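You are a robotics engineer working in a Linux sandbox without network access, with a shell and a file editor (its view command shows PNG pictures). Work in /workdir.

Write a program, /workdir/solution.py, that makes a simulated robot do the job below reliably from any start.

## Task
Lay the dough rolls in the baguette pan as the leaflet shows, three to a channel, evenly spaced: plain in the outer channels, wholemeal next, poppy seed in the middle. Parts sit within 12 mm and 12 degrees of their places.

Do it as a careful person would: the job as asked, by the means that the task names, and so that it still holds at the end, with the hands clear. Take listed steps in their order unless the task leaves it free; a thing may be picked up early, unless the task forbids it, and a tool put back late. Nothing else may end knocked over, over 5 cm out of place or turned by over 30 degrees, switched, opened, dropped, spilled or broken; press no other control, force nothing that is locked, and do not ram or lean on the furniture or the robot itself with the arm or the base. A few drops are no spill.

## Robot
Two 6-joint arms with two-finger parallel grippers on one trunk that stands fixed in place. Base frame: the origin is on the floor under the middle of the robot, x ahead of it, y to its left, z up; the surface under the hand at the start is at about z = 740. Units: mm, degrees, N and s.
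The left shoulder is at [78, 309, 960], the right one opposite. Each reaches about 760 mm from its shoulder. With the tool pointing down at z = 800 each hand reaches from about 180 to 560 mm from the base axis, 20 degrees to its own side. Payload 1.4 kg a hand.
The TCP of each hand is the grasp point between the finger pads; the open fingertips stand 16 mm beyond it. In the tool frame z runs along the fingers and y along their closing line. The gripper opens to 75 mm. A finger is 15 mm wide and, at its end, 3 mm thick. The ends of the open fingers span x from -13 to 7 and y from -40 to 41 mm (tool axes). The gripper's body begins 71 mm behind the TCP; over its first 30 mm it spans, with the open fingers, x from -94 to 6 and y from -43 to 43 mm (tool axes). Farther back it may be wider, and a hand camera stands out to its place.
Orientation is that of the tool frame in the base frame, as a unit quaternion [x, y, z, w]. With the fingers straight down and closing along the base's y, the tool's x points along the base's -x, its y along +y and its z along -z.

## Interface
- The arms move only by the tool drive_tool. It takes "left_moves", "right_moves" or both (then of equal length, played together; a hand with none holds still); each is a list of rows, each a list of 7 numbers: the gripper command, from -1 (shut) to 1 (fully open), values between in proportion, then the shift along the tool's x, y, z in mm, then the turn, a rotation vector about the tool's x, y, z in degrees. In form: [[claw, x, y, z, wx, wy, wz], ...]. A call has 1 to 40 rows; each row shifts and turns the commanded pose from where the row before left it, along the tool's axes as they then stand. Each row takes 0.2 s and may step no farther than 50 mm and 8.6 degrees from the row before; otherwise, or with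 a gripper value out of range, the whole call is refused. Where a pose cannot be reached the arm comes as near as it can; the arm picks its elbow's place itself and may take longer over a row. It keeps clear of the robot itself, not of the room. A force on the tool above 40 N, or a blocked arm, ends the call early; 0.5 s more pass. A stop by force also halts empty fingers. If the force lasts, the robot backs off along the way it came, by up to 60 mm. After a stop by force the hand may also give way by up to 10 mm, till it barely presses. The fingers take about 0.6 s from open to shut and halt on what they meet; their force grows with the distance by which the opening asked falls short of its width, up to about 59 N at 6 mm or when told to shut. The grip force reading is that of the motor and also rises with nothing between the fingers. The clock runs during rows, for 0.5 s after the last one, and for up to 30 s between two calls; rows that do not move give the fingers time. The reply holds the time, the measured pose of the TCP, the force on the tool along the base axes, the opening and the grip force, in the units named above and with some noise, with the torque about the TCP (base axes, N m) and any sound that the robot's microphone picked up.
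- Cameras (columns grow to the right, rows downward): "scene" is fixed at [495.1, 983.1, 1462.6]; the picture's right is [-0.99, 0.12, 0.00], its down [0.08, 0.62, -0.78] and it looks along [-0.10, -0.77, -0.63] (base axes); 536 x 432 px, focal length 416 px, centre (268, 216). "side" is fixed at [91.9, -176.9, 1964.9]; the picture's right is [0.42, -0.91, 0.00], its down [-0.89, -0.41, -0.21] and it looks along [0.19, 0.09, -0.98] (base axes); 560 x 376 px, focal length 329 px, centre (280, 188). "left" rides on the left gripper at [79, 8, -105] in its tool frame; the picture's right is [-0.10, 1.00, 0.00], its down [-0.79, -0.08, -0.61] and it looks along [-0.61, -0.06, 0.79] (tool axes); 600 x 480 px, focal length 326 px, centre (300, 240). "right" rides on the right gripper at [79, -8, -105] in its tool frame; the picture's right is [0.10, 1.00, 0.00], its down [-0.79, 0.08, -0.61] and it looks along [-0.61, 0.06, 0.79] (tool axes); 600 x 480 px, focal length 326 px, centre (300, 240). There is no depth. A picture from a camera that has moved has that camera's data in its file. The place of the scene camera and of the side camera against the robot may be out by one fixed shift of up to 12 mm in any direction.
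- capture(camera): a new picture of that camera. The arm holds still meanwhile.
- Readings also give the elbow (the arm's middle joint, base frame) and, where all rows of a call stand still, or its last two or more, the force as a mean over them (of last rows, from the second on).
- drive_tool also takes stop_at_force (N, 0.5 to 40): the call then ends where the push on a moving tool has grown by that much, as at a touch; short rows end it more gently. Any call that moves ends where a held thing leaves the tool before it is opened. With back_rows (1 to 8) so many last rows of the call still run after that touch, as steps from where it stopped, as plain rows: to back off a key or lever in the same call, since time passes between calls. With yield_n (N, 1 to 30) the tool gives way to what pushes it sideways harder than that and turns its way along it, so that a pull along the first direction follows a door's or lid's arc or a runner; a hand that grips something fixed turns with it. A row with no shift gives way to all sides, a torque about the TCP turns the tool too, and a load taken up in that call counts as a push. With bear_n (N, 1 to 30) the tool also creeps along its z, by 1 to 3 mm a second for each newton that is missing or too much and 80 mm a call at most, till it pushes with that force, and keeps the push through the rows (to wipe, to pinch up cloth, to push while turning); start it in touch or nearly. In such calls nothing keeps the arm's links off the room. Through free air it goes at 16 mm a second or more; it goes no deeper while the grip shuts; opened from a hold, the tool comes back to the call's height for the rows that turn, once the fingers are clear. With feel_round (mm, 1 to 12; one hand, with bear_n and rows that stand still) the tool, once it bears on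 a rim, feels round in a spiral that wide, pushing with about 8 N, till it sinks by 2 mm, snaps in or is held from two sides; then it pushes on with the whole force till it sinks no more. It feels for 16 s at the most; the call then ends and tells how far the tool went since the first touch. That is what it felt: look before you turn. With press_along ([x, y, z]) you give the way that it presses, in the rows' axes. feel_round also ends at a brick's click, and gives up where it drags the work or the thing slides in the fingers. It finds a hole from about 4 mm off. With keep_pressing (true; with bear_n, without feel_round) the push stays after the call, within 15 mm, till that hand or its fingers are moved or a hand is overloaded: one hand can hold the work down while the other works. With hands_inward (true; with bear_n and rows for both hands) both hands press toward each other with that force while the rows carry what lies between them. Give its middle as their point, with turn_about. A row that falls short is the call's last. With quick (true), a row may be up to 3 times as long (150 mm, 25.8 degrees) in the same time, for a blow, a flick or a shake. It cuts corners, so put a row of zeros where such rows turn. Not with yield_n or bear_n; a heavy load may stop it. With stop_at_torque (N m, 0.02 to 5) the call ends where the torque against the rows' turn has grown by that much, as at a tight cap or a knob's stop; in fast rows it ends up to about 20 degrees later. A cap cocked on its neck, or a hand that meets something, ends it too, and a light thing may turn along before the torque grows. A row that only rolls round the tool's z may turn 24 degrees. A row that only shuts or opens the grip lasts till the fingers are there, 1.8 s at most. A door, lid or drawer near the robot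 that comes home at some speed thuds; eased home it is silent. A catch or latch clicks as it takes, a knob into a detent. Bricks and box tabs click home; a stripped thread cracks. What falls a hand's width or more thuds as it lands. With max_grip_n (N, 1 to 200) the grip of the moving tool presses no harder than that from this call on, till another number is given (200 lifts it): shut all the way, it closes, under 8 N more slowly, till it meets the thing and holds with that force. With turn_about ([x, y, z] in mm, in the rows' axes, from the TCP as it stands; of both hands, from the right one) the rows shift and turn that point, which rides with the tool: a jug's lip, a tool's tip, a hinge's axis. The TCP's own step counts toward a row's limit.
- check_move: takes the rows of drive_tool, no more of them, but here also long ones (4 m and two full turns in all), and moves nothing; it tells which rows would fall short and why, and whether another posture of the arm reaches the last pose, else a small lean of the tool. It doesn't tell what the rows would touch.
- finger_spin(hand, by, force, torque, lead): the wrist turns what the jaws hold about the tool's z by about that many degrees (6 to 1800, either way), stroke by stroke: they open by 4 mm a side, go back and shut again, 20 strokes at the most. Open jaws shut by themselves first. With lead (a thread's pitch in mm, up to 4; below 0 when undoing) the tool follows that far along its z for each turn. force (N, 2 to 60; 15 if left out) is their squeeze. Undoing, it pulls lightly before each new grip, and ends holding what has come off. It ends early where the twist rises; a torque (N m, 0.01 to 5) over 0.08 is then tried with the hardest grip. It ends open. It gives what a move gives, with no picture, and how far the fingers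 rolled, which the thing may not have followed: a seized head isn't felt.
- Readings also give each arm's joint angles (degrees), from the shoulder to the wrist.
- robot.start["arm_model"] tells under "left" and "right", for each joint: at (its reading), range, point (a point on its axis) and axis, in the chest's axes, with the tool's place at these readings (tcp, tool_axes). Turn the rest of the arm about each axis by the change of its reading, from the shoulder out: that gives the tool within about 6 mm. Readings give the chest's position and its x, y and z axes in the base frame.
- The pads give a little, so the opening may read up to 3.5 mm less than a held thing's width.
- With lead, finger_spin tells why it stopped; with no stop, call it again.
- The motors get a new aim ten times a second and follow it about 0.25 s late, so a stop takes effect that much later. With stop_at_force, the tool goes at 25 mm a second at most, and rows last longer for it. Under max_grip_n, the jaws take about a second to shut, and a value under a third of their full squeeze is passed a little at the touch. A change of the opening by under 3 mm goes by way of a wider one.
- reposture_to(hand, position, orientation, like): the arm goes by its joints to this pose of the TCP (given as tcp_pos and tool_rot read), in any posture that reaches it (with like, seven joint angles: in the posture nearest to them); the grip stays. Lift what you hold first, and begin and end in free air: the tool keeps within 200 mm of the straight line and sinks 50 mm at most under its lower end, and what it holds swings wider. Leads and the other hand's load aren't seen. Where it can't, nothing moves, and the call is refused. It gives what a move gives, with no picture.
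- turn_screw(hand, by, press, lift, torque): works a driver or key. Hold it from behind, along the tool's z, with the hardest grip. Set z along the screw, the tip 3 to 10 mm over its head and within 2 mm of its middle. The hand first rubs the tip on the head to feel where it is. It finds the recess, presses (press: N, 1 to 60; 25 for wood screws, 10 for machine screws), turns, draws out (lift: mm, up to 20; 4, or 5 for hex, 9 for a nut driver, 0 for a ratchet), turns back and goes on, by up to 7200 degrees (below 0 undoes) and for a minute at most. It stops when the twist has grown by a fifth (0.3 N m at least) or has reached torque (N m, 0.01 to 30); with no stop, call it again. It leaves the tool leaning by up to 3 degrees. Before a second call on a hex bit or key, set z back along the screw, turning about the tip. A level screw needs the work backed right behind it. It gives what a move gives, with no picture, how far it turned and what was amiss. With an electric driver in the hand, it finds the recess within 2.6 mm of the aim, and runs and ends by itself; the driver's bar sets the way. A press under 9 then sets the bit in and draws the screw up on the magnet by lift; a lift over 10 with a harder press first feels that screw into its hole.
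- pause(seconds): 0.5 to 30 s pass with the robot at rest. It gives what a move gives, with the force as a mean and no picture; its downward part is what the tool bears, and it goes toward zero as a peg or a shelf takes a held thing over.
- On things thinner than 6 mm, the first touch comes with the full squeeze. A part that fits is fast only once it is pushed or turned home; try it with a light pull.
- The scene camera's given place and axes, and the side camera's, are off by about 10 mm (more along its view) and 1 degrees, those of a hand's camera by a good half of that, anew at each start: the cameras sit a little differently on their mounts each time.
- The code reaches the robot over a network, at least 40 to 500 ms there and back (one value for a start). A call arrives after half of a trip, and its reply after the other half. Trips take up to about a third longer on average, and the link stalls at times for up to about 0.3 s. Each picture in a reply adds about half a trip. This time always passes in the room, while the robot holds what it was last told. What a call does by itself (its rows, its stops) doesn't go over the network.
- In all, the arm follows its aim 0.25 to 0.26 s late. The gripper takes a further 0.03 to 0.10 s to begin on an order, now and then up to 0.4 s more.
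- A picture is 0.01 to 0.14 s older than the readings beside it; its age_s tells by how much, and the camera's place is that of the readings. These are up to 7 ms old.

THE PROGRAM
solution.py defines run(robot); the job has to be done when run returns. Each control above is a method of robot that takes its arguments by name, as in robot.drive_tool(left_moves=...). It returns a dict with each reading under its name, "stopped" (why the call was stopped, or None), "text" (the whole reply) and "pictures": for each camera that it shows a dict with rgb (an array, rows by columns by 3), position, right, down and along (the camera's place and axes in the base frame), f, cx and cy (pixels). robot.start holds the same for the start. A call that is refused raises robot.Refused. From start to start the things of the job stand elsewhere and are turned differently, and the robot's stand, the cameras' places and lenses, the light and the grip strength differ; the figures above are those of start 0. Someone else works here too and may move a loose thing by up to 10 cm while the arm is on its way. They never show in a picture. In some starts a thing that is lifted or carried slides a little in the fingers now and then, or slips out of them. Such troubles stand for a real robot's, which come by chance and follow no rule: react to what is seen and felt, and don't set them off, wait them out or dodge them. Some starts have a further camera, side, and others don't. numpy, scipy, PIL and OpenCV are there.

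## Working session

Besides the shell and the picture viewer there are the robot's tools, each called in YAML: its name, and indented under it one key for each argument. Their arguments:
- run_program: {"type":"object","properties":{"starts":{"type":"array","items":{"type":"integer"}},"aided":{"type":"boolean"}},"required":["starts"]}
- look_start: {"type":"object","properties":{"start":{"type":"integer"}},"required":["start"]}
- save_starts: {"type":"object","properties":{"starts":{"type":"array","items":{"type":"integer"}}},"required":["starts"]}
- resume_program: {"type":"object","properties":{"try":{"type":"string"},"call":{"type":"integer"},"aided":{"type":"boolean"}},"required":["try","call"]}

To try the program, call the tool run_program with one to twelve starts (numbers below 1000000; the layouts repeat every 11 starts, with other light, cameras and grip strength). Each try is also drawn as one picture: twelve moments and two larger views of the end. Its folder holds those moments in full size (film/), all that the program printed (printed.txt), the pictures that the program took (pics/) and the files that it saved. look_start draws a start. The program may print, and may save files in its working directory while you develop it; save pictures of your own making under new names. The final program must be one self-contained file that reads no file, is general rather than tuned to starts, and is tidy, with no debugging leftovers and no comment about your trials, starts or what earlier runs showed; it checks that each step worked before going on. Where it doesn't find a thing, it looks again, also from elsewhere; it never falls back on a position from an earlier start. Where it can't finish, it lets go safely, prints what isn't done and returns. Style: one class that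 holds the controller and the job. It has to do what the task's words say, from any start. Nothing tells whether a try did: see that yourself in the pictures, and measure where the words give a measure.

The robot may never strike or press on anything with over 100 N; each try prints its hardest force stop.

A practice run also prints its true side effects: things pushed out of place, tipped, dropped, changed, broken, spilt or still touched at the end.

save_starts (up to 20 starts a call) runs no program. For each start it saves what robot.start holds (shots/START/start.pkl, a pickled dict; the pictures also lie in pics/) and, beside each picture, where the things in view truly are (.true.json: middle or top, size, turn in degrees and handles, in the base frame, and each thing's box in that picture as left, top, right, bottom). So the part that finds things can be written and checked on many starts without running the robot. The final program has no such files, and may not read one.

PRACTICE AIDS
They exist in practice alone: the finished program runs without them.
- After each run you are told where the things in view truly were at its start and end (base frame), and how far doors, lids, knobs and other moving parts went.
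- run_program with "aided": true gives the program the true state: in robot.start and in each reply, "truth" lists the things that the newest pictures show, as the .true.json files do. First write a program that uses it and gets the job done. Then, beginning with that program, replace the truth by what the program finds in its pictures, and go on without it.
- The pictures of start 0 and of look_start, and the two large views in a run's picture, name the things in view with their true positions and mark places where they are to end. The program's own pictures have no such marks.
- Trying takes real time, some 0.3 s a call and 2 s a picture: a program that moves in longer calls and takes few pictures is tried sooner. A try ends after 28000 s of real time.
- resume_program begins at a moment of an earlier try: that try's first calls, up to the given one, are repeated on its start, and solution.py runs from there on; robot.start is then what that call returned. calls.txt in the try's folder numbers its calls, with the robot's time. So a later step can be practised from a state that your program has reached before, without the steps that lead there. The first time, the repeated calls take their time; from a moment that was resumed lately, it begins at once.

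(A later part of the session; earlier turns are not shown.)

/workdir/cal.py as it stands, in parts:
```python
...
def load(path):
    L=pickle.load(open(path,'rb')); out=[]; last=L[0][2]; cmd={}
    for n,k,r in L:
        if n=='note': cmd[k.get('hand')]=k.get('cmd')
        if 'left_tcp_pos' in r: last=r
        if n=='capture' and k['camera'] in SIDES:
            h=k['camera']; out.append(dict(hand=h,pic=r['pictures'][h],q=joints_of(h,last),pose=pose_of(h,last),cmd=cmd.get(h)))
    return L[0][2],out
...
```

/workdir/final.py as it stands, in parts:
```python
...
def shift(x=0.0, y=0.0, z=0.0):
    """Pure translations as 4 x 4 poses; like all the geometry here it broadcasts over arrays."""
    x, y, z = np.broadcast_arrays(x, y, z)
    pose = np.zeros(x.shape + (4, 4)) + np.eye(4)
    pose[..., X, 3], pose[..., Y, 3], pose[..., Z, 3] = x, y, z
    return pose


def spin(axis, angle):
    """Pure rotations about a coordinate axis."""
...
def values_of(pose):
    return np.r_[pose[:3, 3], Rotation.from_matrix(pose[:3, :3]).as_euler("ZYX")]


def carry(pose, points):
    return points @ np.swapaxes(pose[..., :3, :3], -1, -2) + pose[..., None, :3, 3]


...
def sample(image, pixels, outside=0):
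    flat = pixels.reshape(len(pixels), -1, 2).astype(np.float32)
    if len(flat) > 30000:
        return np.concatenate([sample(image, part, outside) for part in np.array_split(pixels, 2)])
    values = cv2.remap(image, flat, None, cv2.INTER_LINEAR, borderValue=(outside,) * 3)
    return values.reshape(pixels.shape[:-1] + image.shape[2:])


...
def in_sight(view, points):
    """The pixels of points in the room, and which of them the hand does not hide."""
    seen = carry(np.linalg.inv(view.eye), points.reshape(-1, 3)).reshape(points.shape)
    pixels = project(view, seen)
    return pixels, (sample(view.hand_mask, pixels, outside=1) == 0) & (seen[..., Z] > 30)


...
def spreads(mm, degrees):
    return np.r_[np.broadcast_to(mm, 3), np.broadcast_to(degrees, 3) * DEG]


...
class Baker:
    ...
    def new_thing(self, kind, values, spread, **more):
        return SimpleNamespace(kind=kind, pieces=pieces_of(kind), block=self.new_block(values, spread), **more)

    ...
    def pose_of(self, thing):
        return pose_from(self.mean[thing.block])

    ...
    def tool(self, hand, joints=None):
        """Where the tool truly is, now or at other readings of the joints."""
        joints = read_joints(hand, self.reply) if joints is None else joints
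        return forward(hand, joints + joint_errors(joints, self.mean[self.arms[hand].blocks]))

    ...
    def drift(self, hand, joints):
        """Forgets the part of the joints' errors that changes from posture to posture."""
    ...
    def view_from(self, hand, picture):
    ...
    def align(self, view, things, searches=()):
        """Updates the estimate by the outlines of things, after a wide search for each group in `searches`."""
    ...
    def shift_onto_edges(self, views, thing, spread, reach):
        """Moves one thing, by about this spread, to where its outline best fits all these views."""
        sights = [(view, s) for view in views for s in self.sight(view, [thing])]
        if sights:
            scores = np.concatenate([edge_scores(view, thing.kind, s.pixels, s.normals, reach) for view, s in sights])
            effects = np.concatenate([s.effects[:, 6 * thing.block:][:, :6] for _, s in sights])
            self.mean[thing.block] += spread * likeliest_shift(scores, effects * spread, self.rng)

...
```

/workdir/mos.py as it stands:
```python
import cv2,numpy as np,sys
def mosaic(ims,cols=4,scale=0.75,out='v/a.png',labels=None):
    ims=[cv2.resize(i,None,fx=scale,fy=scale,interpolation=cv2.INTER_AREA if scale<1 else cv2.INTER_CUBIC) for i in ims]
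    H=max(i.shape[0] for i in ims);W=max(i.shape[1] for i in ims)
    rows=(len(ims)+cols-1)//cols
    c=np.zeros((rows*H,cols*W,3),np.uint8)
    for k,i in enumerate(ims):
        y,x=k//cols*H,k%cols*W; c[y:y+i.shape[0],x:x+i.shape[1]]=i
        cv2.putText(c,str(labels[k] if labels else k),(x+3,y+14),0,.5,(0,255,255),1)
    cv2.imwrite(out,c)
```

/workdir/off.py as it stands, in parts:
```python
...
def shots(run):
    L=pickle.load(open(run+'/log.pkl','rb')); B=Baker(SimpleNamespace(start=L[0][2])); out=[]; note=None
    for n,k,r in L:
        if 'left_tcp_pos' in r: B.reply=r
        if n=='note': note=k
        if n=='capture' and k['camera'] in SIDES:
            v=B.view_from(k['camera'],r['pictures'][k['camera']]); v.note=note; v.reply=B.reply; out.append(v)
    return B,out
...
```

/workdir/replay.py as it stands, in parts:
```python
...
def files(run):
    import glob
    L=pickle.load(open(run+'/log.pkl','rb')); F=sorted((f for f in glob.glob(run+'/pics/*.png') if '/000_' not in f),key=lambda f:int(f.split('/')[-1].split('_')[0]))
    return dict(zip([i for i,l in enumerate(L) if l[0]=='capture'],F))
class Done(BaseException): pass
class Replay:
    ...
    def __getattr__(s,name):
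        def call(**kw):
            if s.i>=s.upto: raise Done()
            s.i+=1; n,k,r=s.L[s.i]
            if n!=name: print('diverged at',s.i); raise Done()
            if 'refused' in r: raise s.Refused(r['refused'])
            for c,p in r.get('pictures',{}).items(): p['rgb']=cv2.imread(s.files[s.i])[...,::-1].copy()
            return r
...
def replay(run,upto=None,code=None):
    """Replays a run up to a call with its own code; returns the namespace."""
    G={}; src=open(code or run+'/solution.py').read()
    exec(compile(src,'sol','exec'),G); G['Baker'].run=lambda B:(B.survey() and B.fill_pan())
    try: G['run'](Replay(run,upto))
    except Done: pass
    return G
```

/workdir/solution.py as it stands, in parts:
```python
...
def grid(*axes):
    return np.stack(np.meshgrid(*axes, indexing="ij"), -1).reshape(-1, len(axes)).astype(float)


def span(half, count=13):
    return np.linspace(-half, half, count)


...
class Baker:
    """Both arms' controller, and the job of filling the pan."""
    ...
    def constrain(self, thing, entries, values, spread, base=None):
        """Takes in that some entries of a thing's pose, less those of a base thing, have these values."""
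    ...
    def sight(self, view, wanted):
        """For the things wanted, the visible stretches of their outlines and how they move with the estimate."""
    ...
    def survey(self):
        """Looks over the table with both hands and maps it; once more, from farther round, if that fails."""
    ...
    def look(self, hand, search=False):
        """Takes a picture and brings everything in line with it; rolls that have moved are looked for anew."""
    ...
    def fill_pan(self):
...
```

View /workdir/v/a.png

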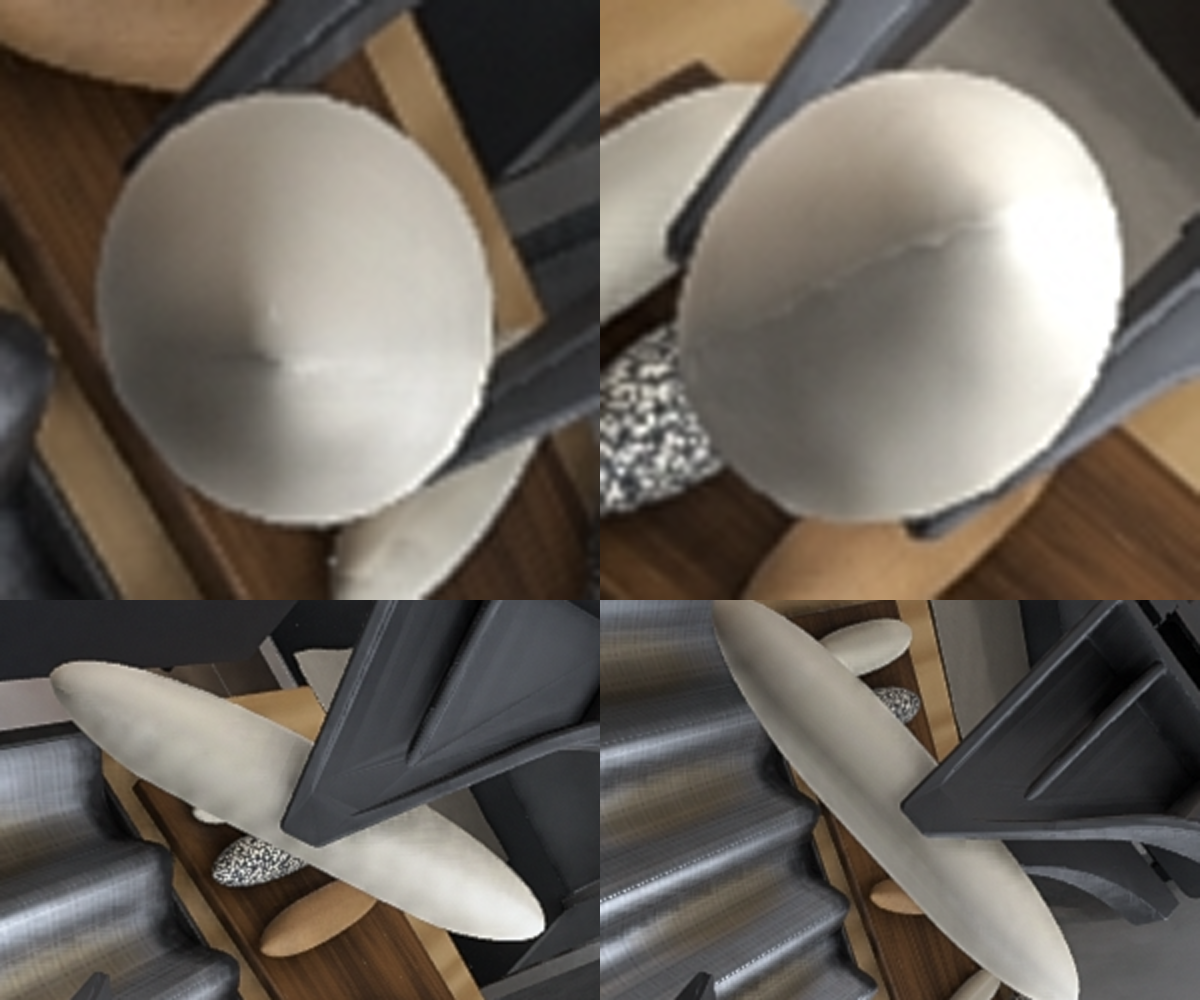

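```bash
cd /workdir; cat > t_shape.py <<'E'
from replay import *
import numpy as np
from mos import mosaic
G=replay('runs/017_start0',upto=27); globals().update(G); B=G['run'].B
L=pickle.load(open('runs/017_start0/log.pkl','rb')); F=files('runs/017_start0')
def draw(v,sights,K=1):
    im=np.clip((v.rgb[...,::-1]/255)**.75*270,0,255).astype(np.uint8); im=cv2.resize(im,None,fx=K,fy=K).copy()
    for s in sights:
        for p,ok in zip(s.pixels[:,2],s.found): cv2.circle(im,tuple(np.round((p+.5)*K-.5).astype(int).tolist()),1,(0,255,0) if ok else (0,0,255),-1)
    return im
ims=[]
for c in (283,287,291,295):
    B.reply=L[c-1][2]; p=L[c][2]['pictures']['right']; p['rgb']=cv2.imread(F[c])[...,::-1].copy()
    v=B.view_from('right',p); B.drift('right',v.joints)
    T=B.tool('left')@shift(z=9)@spin(Y,np.pi)
    B.rolls=[]; roll=B.new_thing('plain',values_of(T),spreads(8,[4,4,.01]))
    for _ in range(2): B.shift_onto_edges([v],roll,spreads(6,[3,3,0]),30)
    s=B.align(v,[roll])[0]; ims.append(draw(v,[s],2)[:500,250:950])
    P=B.pose_of(roll); own=s.effects[:,6*roll.block:][:,:3]@P[:3,:3]; scale=np.linalg.norm(own,axis=1)
    phi=np.degrees(np.arctan2(own[:,1],-own[:,2])); e=carry(np.linalg.inv(P),v.eye[None,:3,3])[0]
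    print(c,'eye',e.round())
    for side in (np.abs(phi)<90,np.abs(phi)>=90):
        k=side&(s.strengths>.5); o=np.argsort(s.points[k,0])
        print(' phi',np.median(phi[k]).round(),' '.join(f'{x:.0f}:{m:.1f}' for x,m in list(zip(s.points[k,0][o],(s.misses/scale)[k][o]))))
mosaic(ims,2,1)
E
python3 t_shape.py
```

```text
283 eye [   1. -206.    3.]
 phi -5.0 -78:0.1 -75:-0.3 -70:0.3 -65:-0.0 -60:-0.0 -55:-0.1 -49:0.1 -43:0.1 -37:0.0 -32:-0.3 -26:-0.1 -21:0.4 -15:-0.1 -9:-0.3 -4:0.5 2:-0.2 8:0.2 14:-0.1 20:-0.1 26:-0.1 32:-0.0 38:-0.0 44:-0.0 52:-0.3 58:-0.0 64:-0.1 70:0.0 76:0.1 80:0.1
 phi -175.0 -79:-0.4 -75:0.2 -70:0.1 -65:0.1 -60:0.0 -54:0.1 -49:-0.2 -44:-0.3 -38:-0.2 -33:-0.0 -27:-0.1 -22:-0.0 -17:-0.0 -11:0.8 29:-0.3 35:-0.1 41:-0.1 47:-0.1 53:-0.1 59:-0.0 65:0.0 71:0.1 77:0.1
287 eye [  -4. -195.  -89.]
 phi 20.0 -78:-1.1 -75:-0.1 -70:0.1 -66:0.0 -61:0.1 -56:0.0 -51:-0.1 -46:-0.0 -41:0.3 -35:0.4 -30:0.2 -24:0.1 -18:0.0 -12:-0.1 -6:-0.1 0:-0.1 7:-0.1 13:-0.2 20:-0.1 26:0.3 33:0.3 39:0.2 46:-0.0 52:-0.2 59:-0.0 66:-0.1 72:0.1
 phi -150.0 -79:-0.1 -76:0.2 -71:0.1 -66:-0.0 -61:0.0 -56:0.1 -51:-0.0 -46:-0.4 -41:-0.6 -35:0.1 -30:-0.0 -25:-0.1 -19:-0.0 -13:0.1 -8:0.0 22:0.1 28:-0.0 34:-0.7 41:0.0 47:0.0 54:-0.0 60:-0.0 67:0.0 73:-0.0
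291 eye [ -4. 180.  94.]
 phi 33.0 -76:-0.0 -70:0.0 -64:-0.0 -58:0.1 -52:0.1 -45:-0.0 -39:0.0 -33:-0.1 -27:-0.2 -21:-0.1 -15:0.0 -9:0.3 -3:-0.5 3:-0.4 9:0.2 15:1.0 20:-0.0 26:-0.1 32:0.2 37:0.1 42:-0.0 48:-0.1 53:-0.1 58:0.1 63:0.4 68:-0.6 72:-0.2 76:0.3 79:-0.0
 phi -159.0 -80:-0.0 -77:0.0 -71:0.1 -66:0.1 -59:0.0 -53:-0.1 -47:-0.1 -41:-0.1 -35:-0.2 -29:0.1 -24:0.8 -18:0.0 -12:0.0 48:-1.4 53:0.1 58:-0.3 64:0.2 68:0.0 73:0.0 78:-0.0
295 eye [  -0. -187.   97.]
 phi -33.0 -79:0.1 -75:-0.1 -70:0.2 -65:0.1 -59:0.0 -53:0.0 -48:0.0 -42:0.0 -36:-0.0 -30:-0.2 -24:-0.4 -18:-0.6 -12:-0.6 -5:-0.4 1:-0.6 7:-0.5 13:-0.1 19:-0.6 26:-0.2 32:-0.1 38:-0.1 44:-0.1 51:-0.1 57:0.1 63:-0.0 69:0.1 74:0.2 79:0.2
 phi 159.0 -78:0.1 -74:0.1 -68:0.0 -63:0.0 -57:-0.0 -52:-0.1 -46:-0.1 -40:-0.1 -34:-0.1 -28:-0.1 -23:-0.1 -17:-0.1 -11:-0.3 37:-3.1 43:-2.3 49:-0.3 55:-0.0 61:-0.2 67:-0.2 73:-0.3 78:0.2
```

View /workdir/v/a.png

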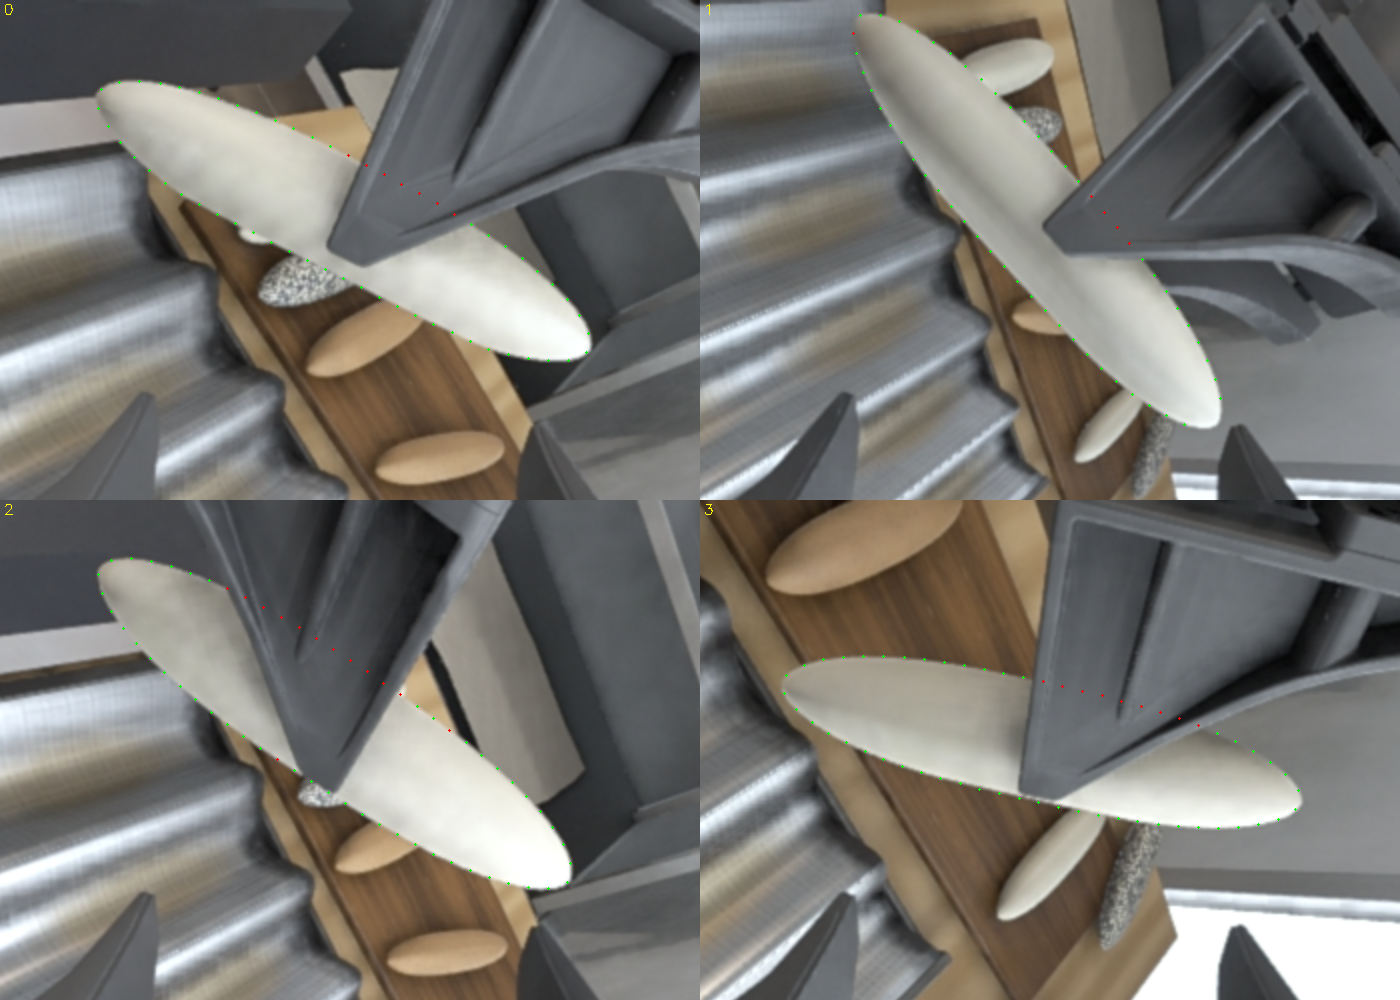

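```bash
cd /workdir; cat > see.py <<'E'
"""see.py RUN CALL... : replays and draws what the looks at these calls matched"""
from replay import *
import numpy as np
from mos import mosaic
def draw(v,sights,K=1):
    im=np.clip((v.rgb[...,::-1]/255)**.8*255,0,255).astype(np.uint8); im=cv2.resize(im,None,fx=K,fy=K).copy()
    for s in sights:
        for p,ok in zip(s.pixels[:,2],s.found): cv2.circle(im,tuple(np.round((p+.5)*K-.5).astype(int).tolist()),1,(0,255,0) if ok else (0,0,255),-1)
    return im
if __name__=='__main__':
    run='runs/'+sys.argv[1]; calls=[int(a) for a in sys.argv[2:]]; ims={}
    G={}; exec(compile(open(run+'/solution.py').read(),'sol','exec'),G); look=G['Baker'].look
    def spy(B,*a,**k):
        v=look(B,*a,**k); c=len(B.robot.log)-1
        if c in calls: ims[c]=draw(v,v.sights)
        return v
    G['Baker'].look=spy
    if 'exp' not in G: G['Baker'].run=lambda B:(B.survey() and B.fill_pan())
    try: G['run'](Replay(run,max(calls)))
    except Done: pass
    mosaic(list(ims.values()),cols=3 if len(ims)>4 else 2,scale=1 if len(ims)<5 else .85,labels=list(ims))
E
time python3 see.py 016_start4 29 32 89 91 105 134 155 180 193; grep -n "look\|map" runs/017_start0/trace.txt | sed -n 1,8p | cut -c1-200
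```

```text
1:  44.4 c26 p12 map pan [375.5  -4.9] y0.3 true [380.0, -5.0, 757.0] rolls 14
2:  60.2 c29 p13   look l n14 [fi95 po100* pl100 wh96 pl90 bo61] po[292. 415. 765.] y92 p-0 t0(0.97) |err[-4.2  0.7 -0. ] y-0 T1
7:  85.0 c40 p14   look l n14 [fi92 wh100* po100 pl100 pl100 wh100 bo17] wh[351. 422. 765.] y94 p-0 t0(0.99) |err[-3.2  0.3 -0.2] y0 T1
12: 111.6 c52 p15   look l n14 [fi98 pl100* wh100 wh100 po100 pl100 pl85 po67 bo11] pl[409. 428. 765.] y94 p-0 t0(0.99) |err[-3.8  0.9 -0.1] y0 T1
17: 137.0 c63 p16   look l n14 [fi88 wh98* pl100 wh96 pl96 po88 pa8 bo50] wh[490. 398. 765.] y72 p-0 t0(0.99) |err[-3.5  1.  -0.4] y-0 T1
22: 161.5 c74 p17   look l n14 [fi90 wh98* pl100 wh100 pl93 po60 pa92 bo31] wh[489. 399. 765.] y73 p-0 t0(0.99) |err[-3.9  2.5 -0.4] y1 T1
27: 176.8 c79 p18   look l n14 [fi90 po100* pl100 wh95 pl91 bo69] po[290. 412. 765.] y91 p-0 t0(0.99) |err[-5.3  1.5 -0.1] y0 T1
32: 203.0 c91 p19   look l n14 [fi95 wh98* po100 pl100 pl100 wh100 bo47] wh[347. 422. 765.] y94 p-0 t0(0.99) |err[-5.1  1.8 -0.1] y0 T3
real	0m39.300s
user	0m38.222s
sys	0m1.292s
```

View /workdir/v/a.png

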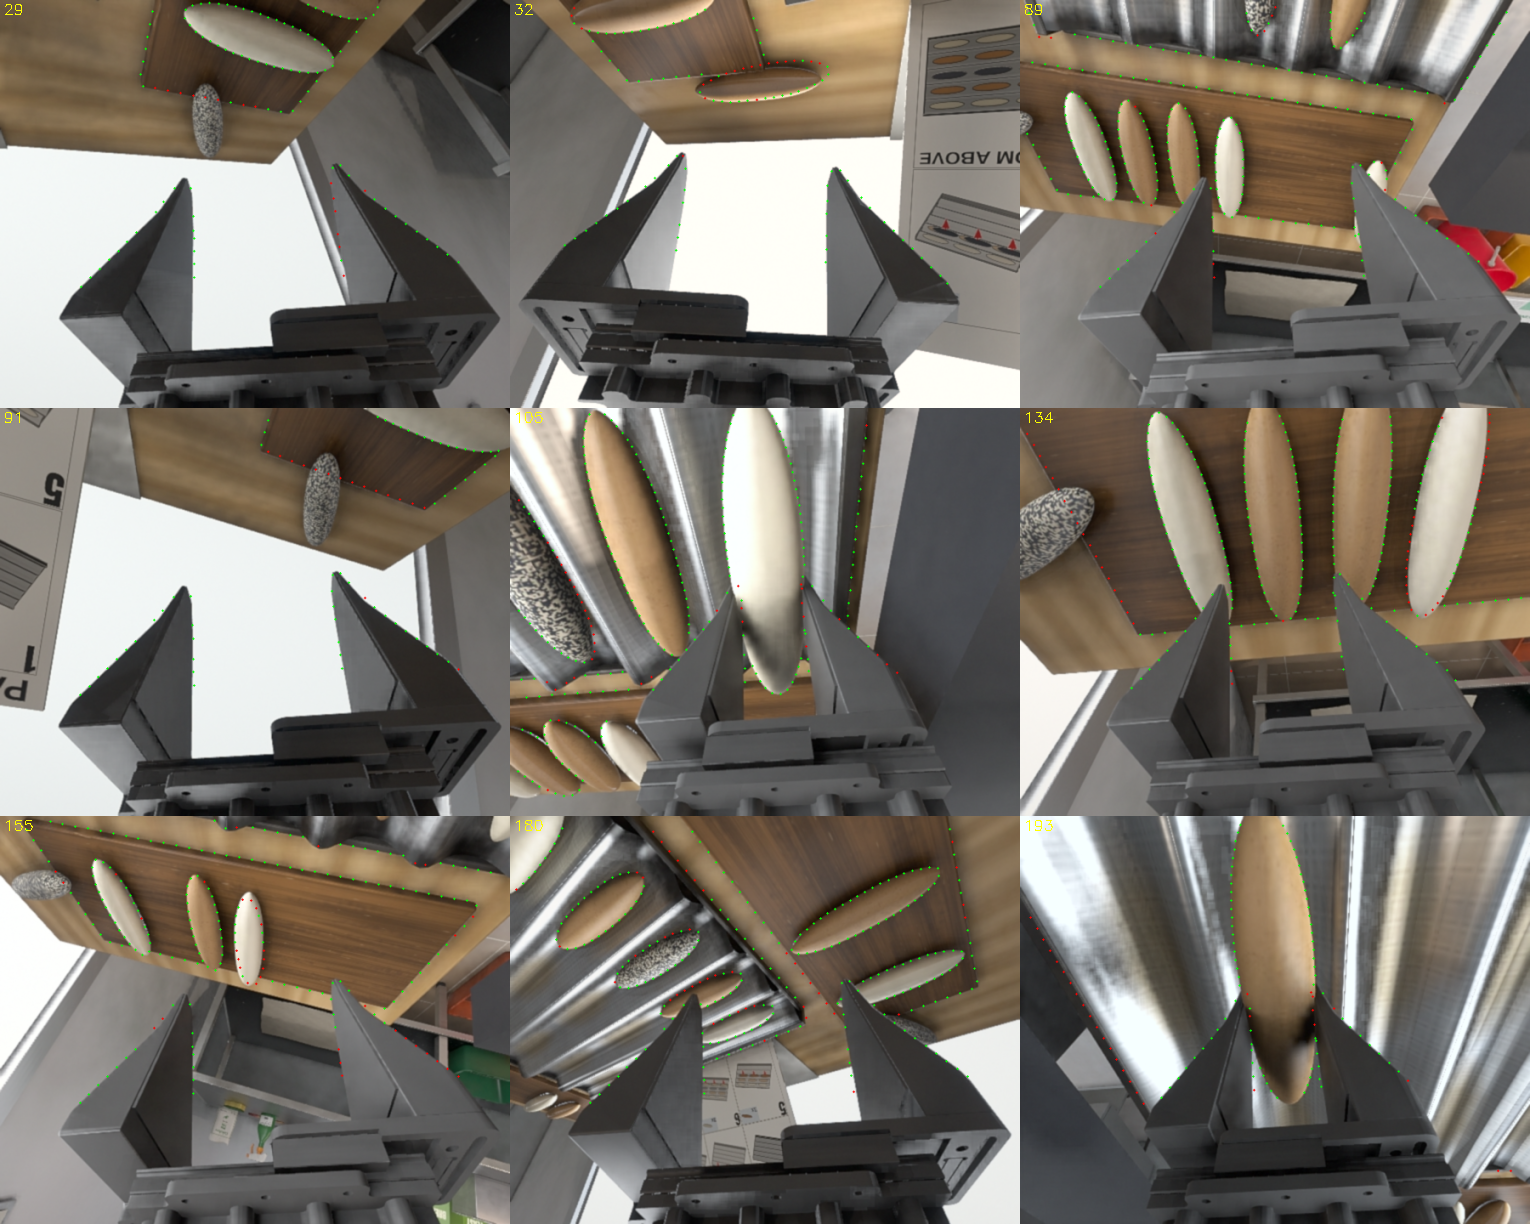

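```bash
cd /workdir; cat > t_leaf.py <<'E'
exec(open('off.py').read())
out=[]
for a in sys.argv[1:]:
    B,V=shots(f'runs/014_start{a}'); pan=[t for t in B.robot.start['truth'] if 'pan' in t['name']][0]['centre']
    u,w=np.meshgrid(np.arange(250,-250,-.7),np.arange(400,-10,-.7)); c=1/np.hypot(1,1.9)
    P=np.stack([pan[0]+228+w*c,pan[1]+u,745+w*1.9*c],-1); best=[]
    for v in V:
        px,vis=in_sight(v,P); best.append((vis.mean(),sample(v.rgb,px)*vis[...,None]))
    best.sort(key=lambda b:-b[0]); out+=[np.clip(b[1][...,::-1]*1.3,0,255).astype(np.uint8) for b in best[:2]]
mosaic(out,2,1)
E
python3 t_leaf.py 0 3 && echo ok
```

```text
ok
```

View /workdir/v/a.png

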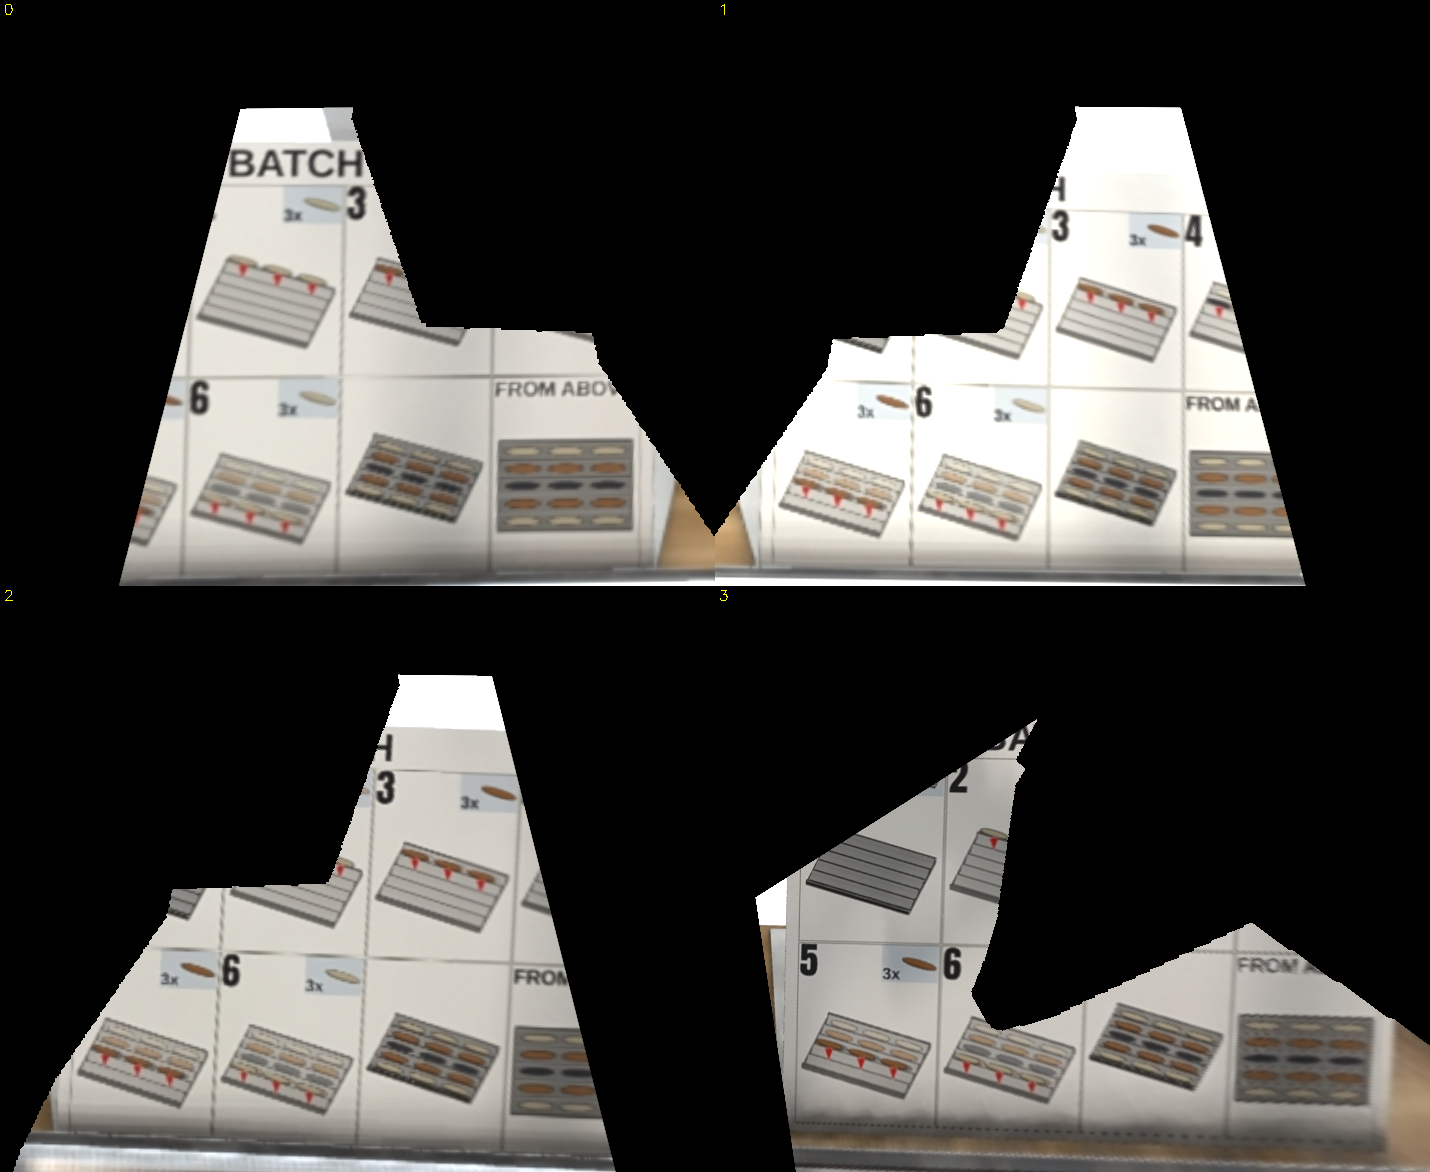

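```bash
cd /workdir; cat > t_plat.py <<'E'
from see import *
run='runs/'+sys.argv[1]
G={}; exec(compile(open(run+'/solution.py').read(),'sol','exec'),G); globals().update(G)
mt=Baker.map_table; keep=[]
def spy(B,views):
    keep.append((B,views)); mt(B,views); raise Done()
Baker.map_table=spy
try: G['run'](Replay('runs/'+sys.argv[1]))
except Done: pass
B,V=keep[0]; pan=[t for t in B.robot.start['truth'] if 'pan' in t['name']][0]['centre']
B.constrain(B.pan,[0,1,3],[pan[0],pan[1],0],[.3,.3,.0005]); ims=[]
for v in V:
    B.sight(v,[B.pan]); im=draw(v,[]); n=0
    for z in (893,782):
        P=np.r_[grid([161],span(430,44),[z]),grid(np.linspace(-100,161,14),[430,-430],[z])]
        px,vis=in_sight(v,P[:,None])
        for p in px[vis]: cv2.circle(im,tuple(np.round(p).astype(int).tolist()),1,(0,255,0) if z>800 else (255,0,255),-1); n+=1
    if n>8: ims.append(im)
mosaic(ims[:6],3,.85); print(len(ims))
E
python3 t_plat.py 016_start4
```

```text
2
```

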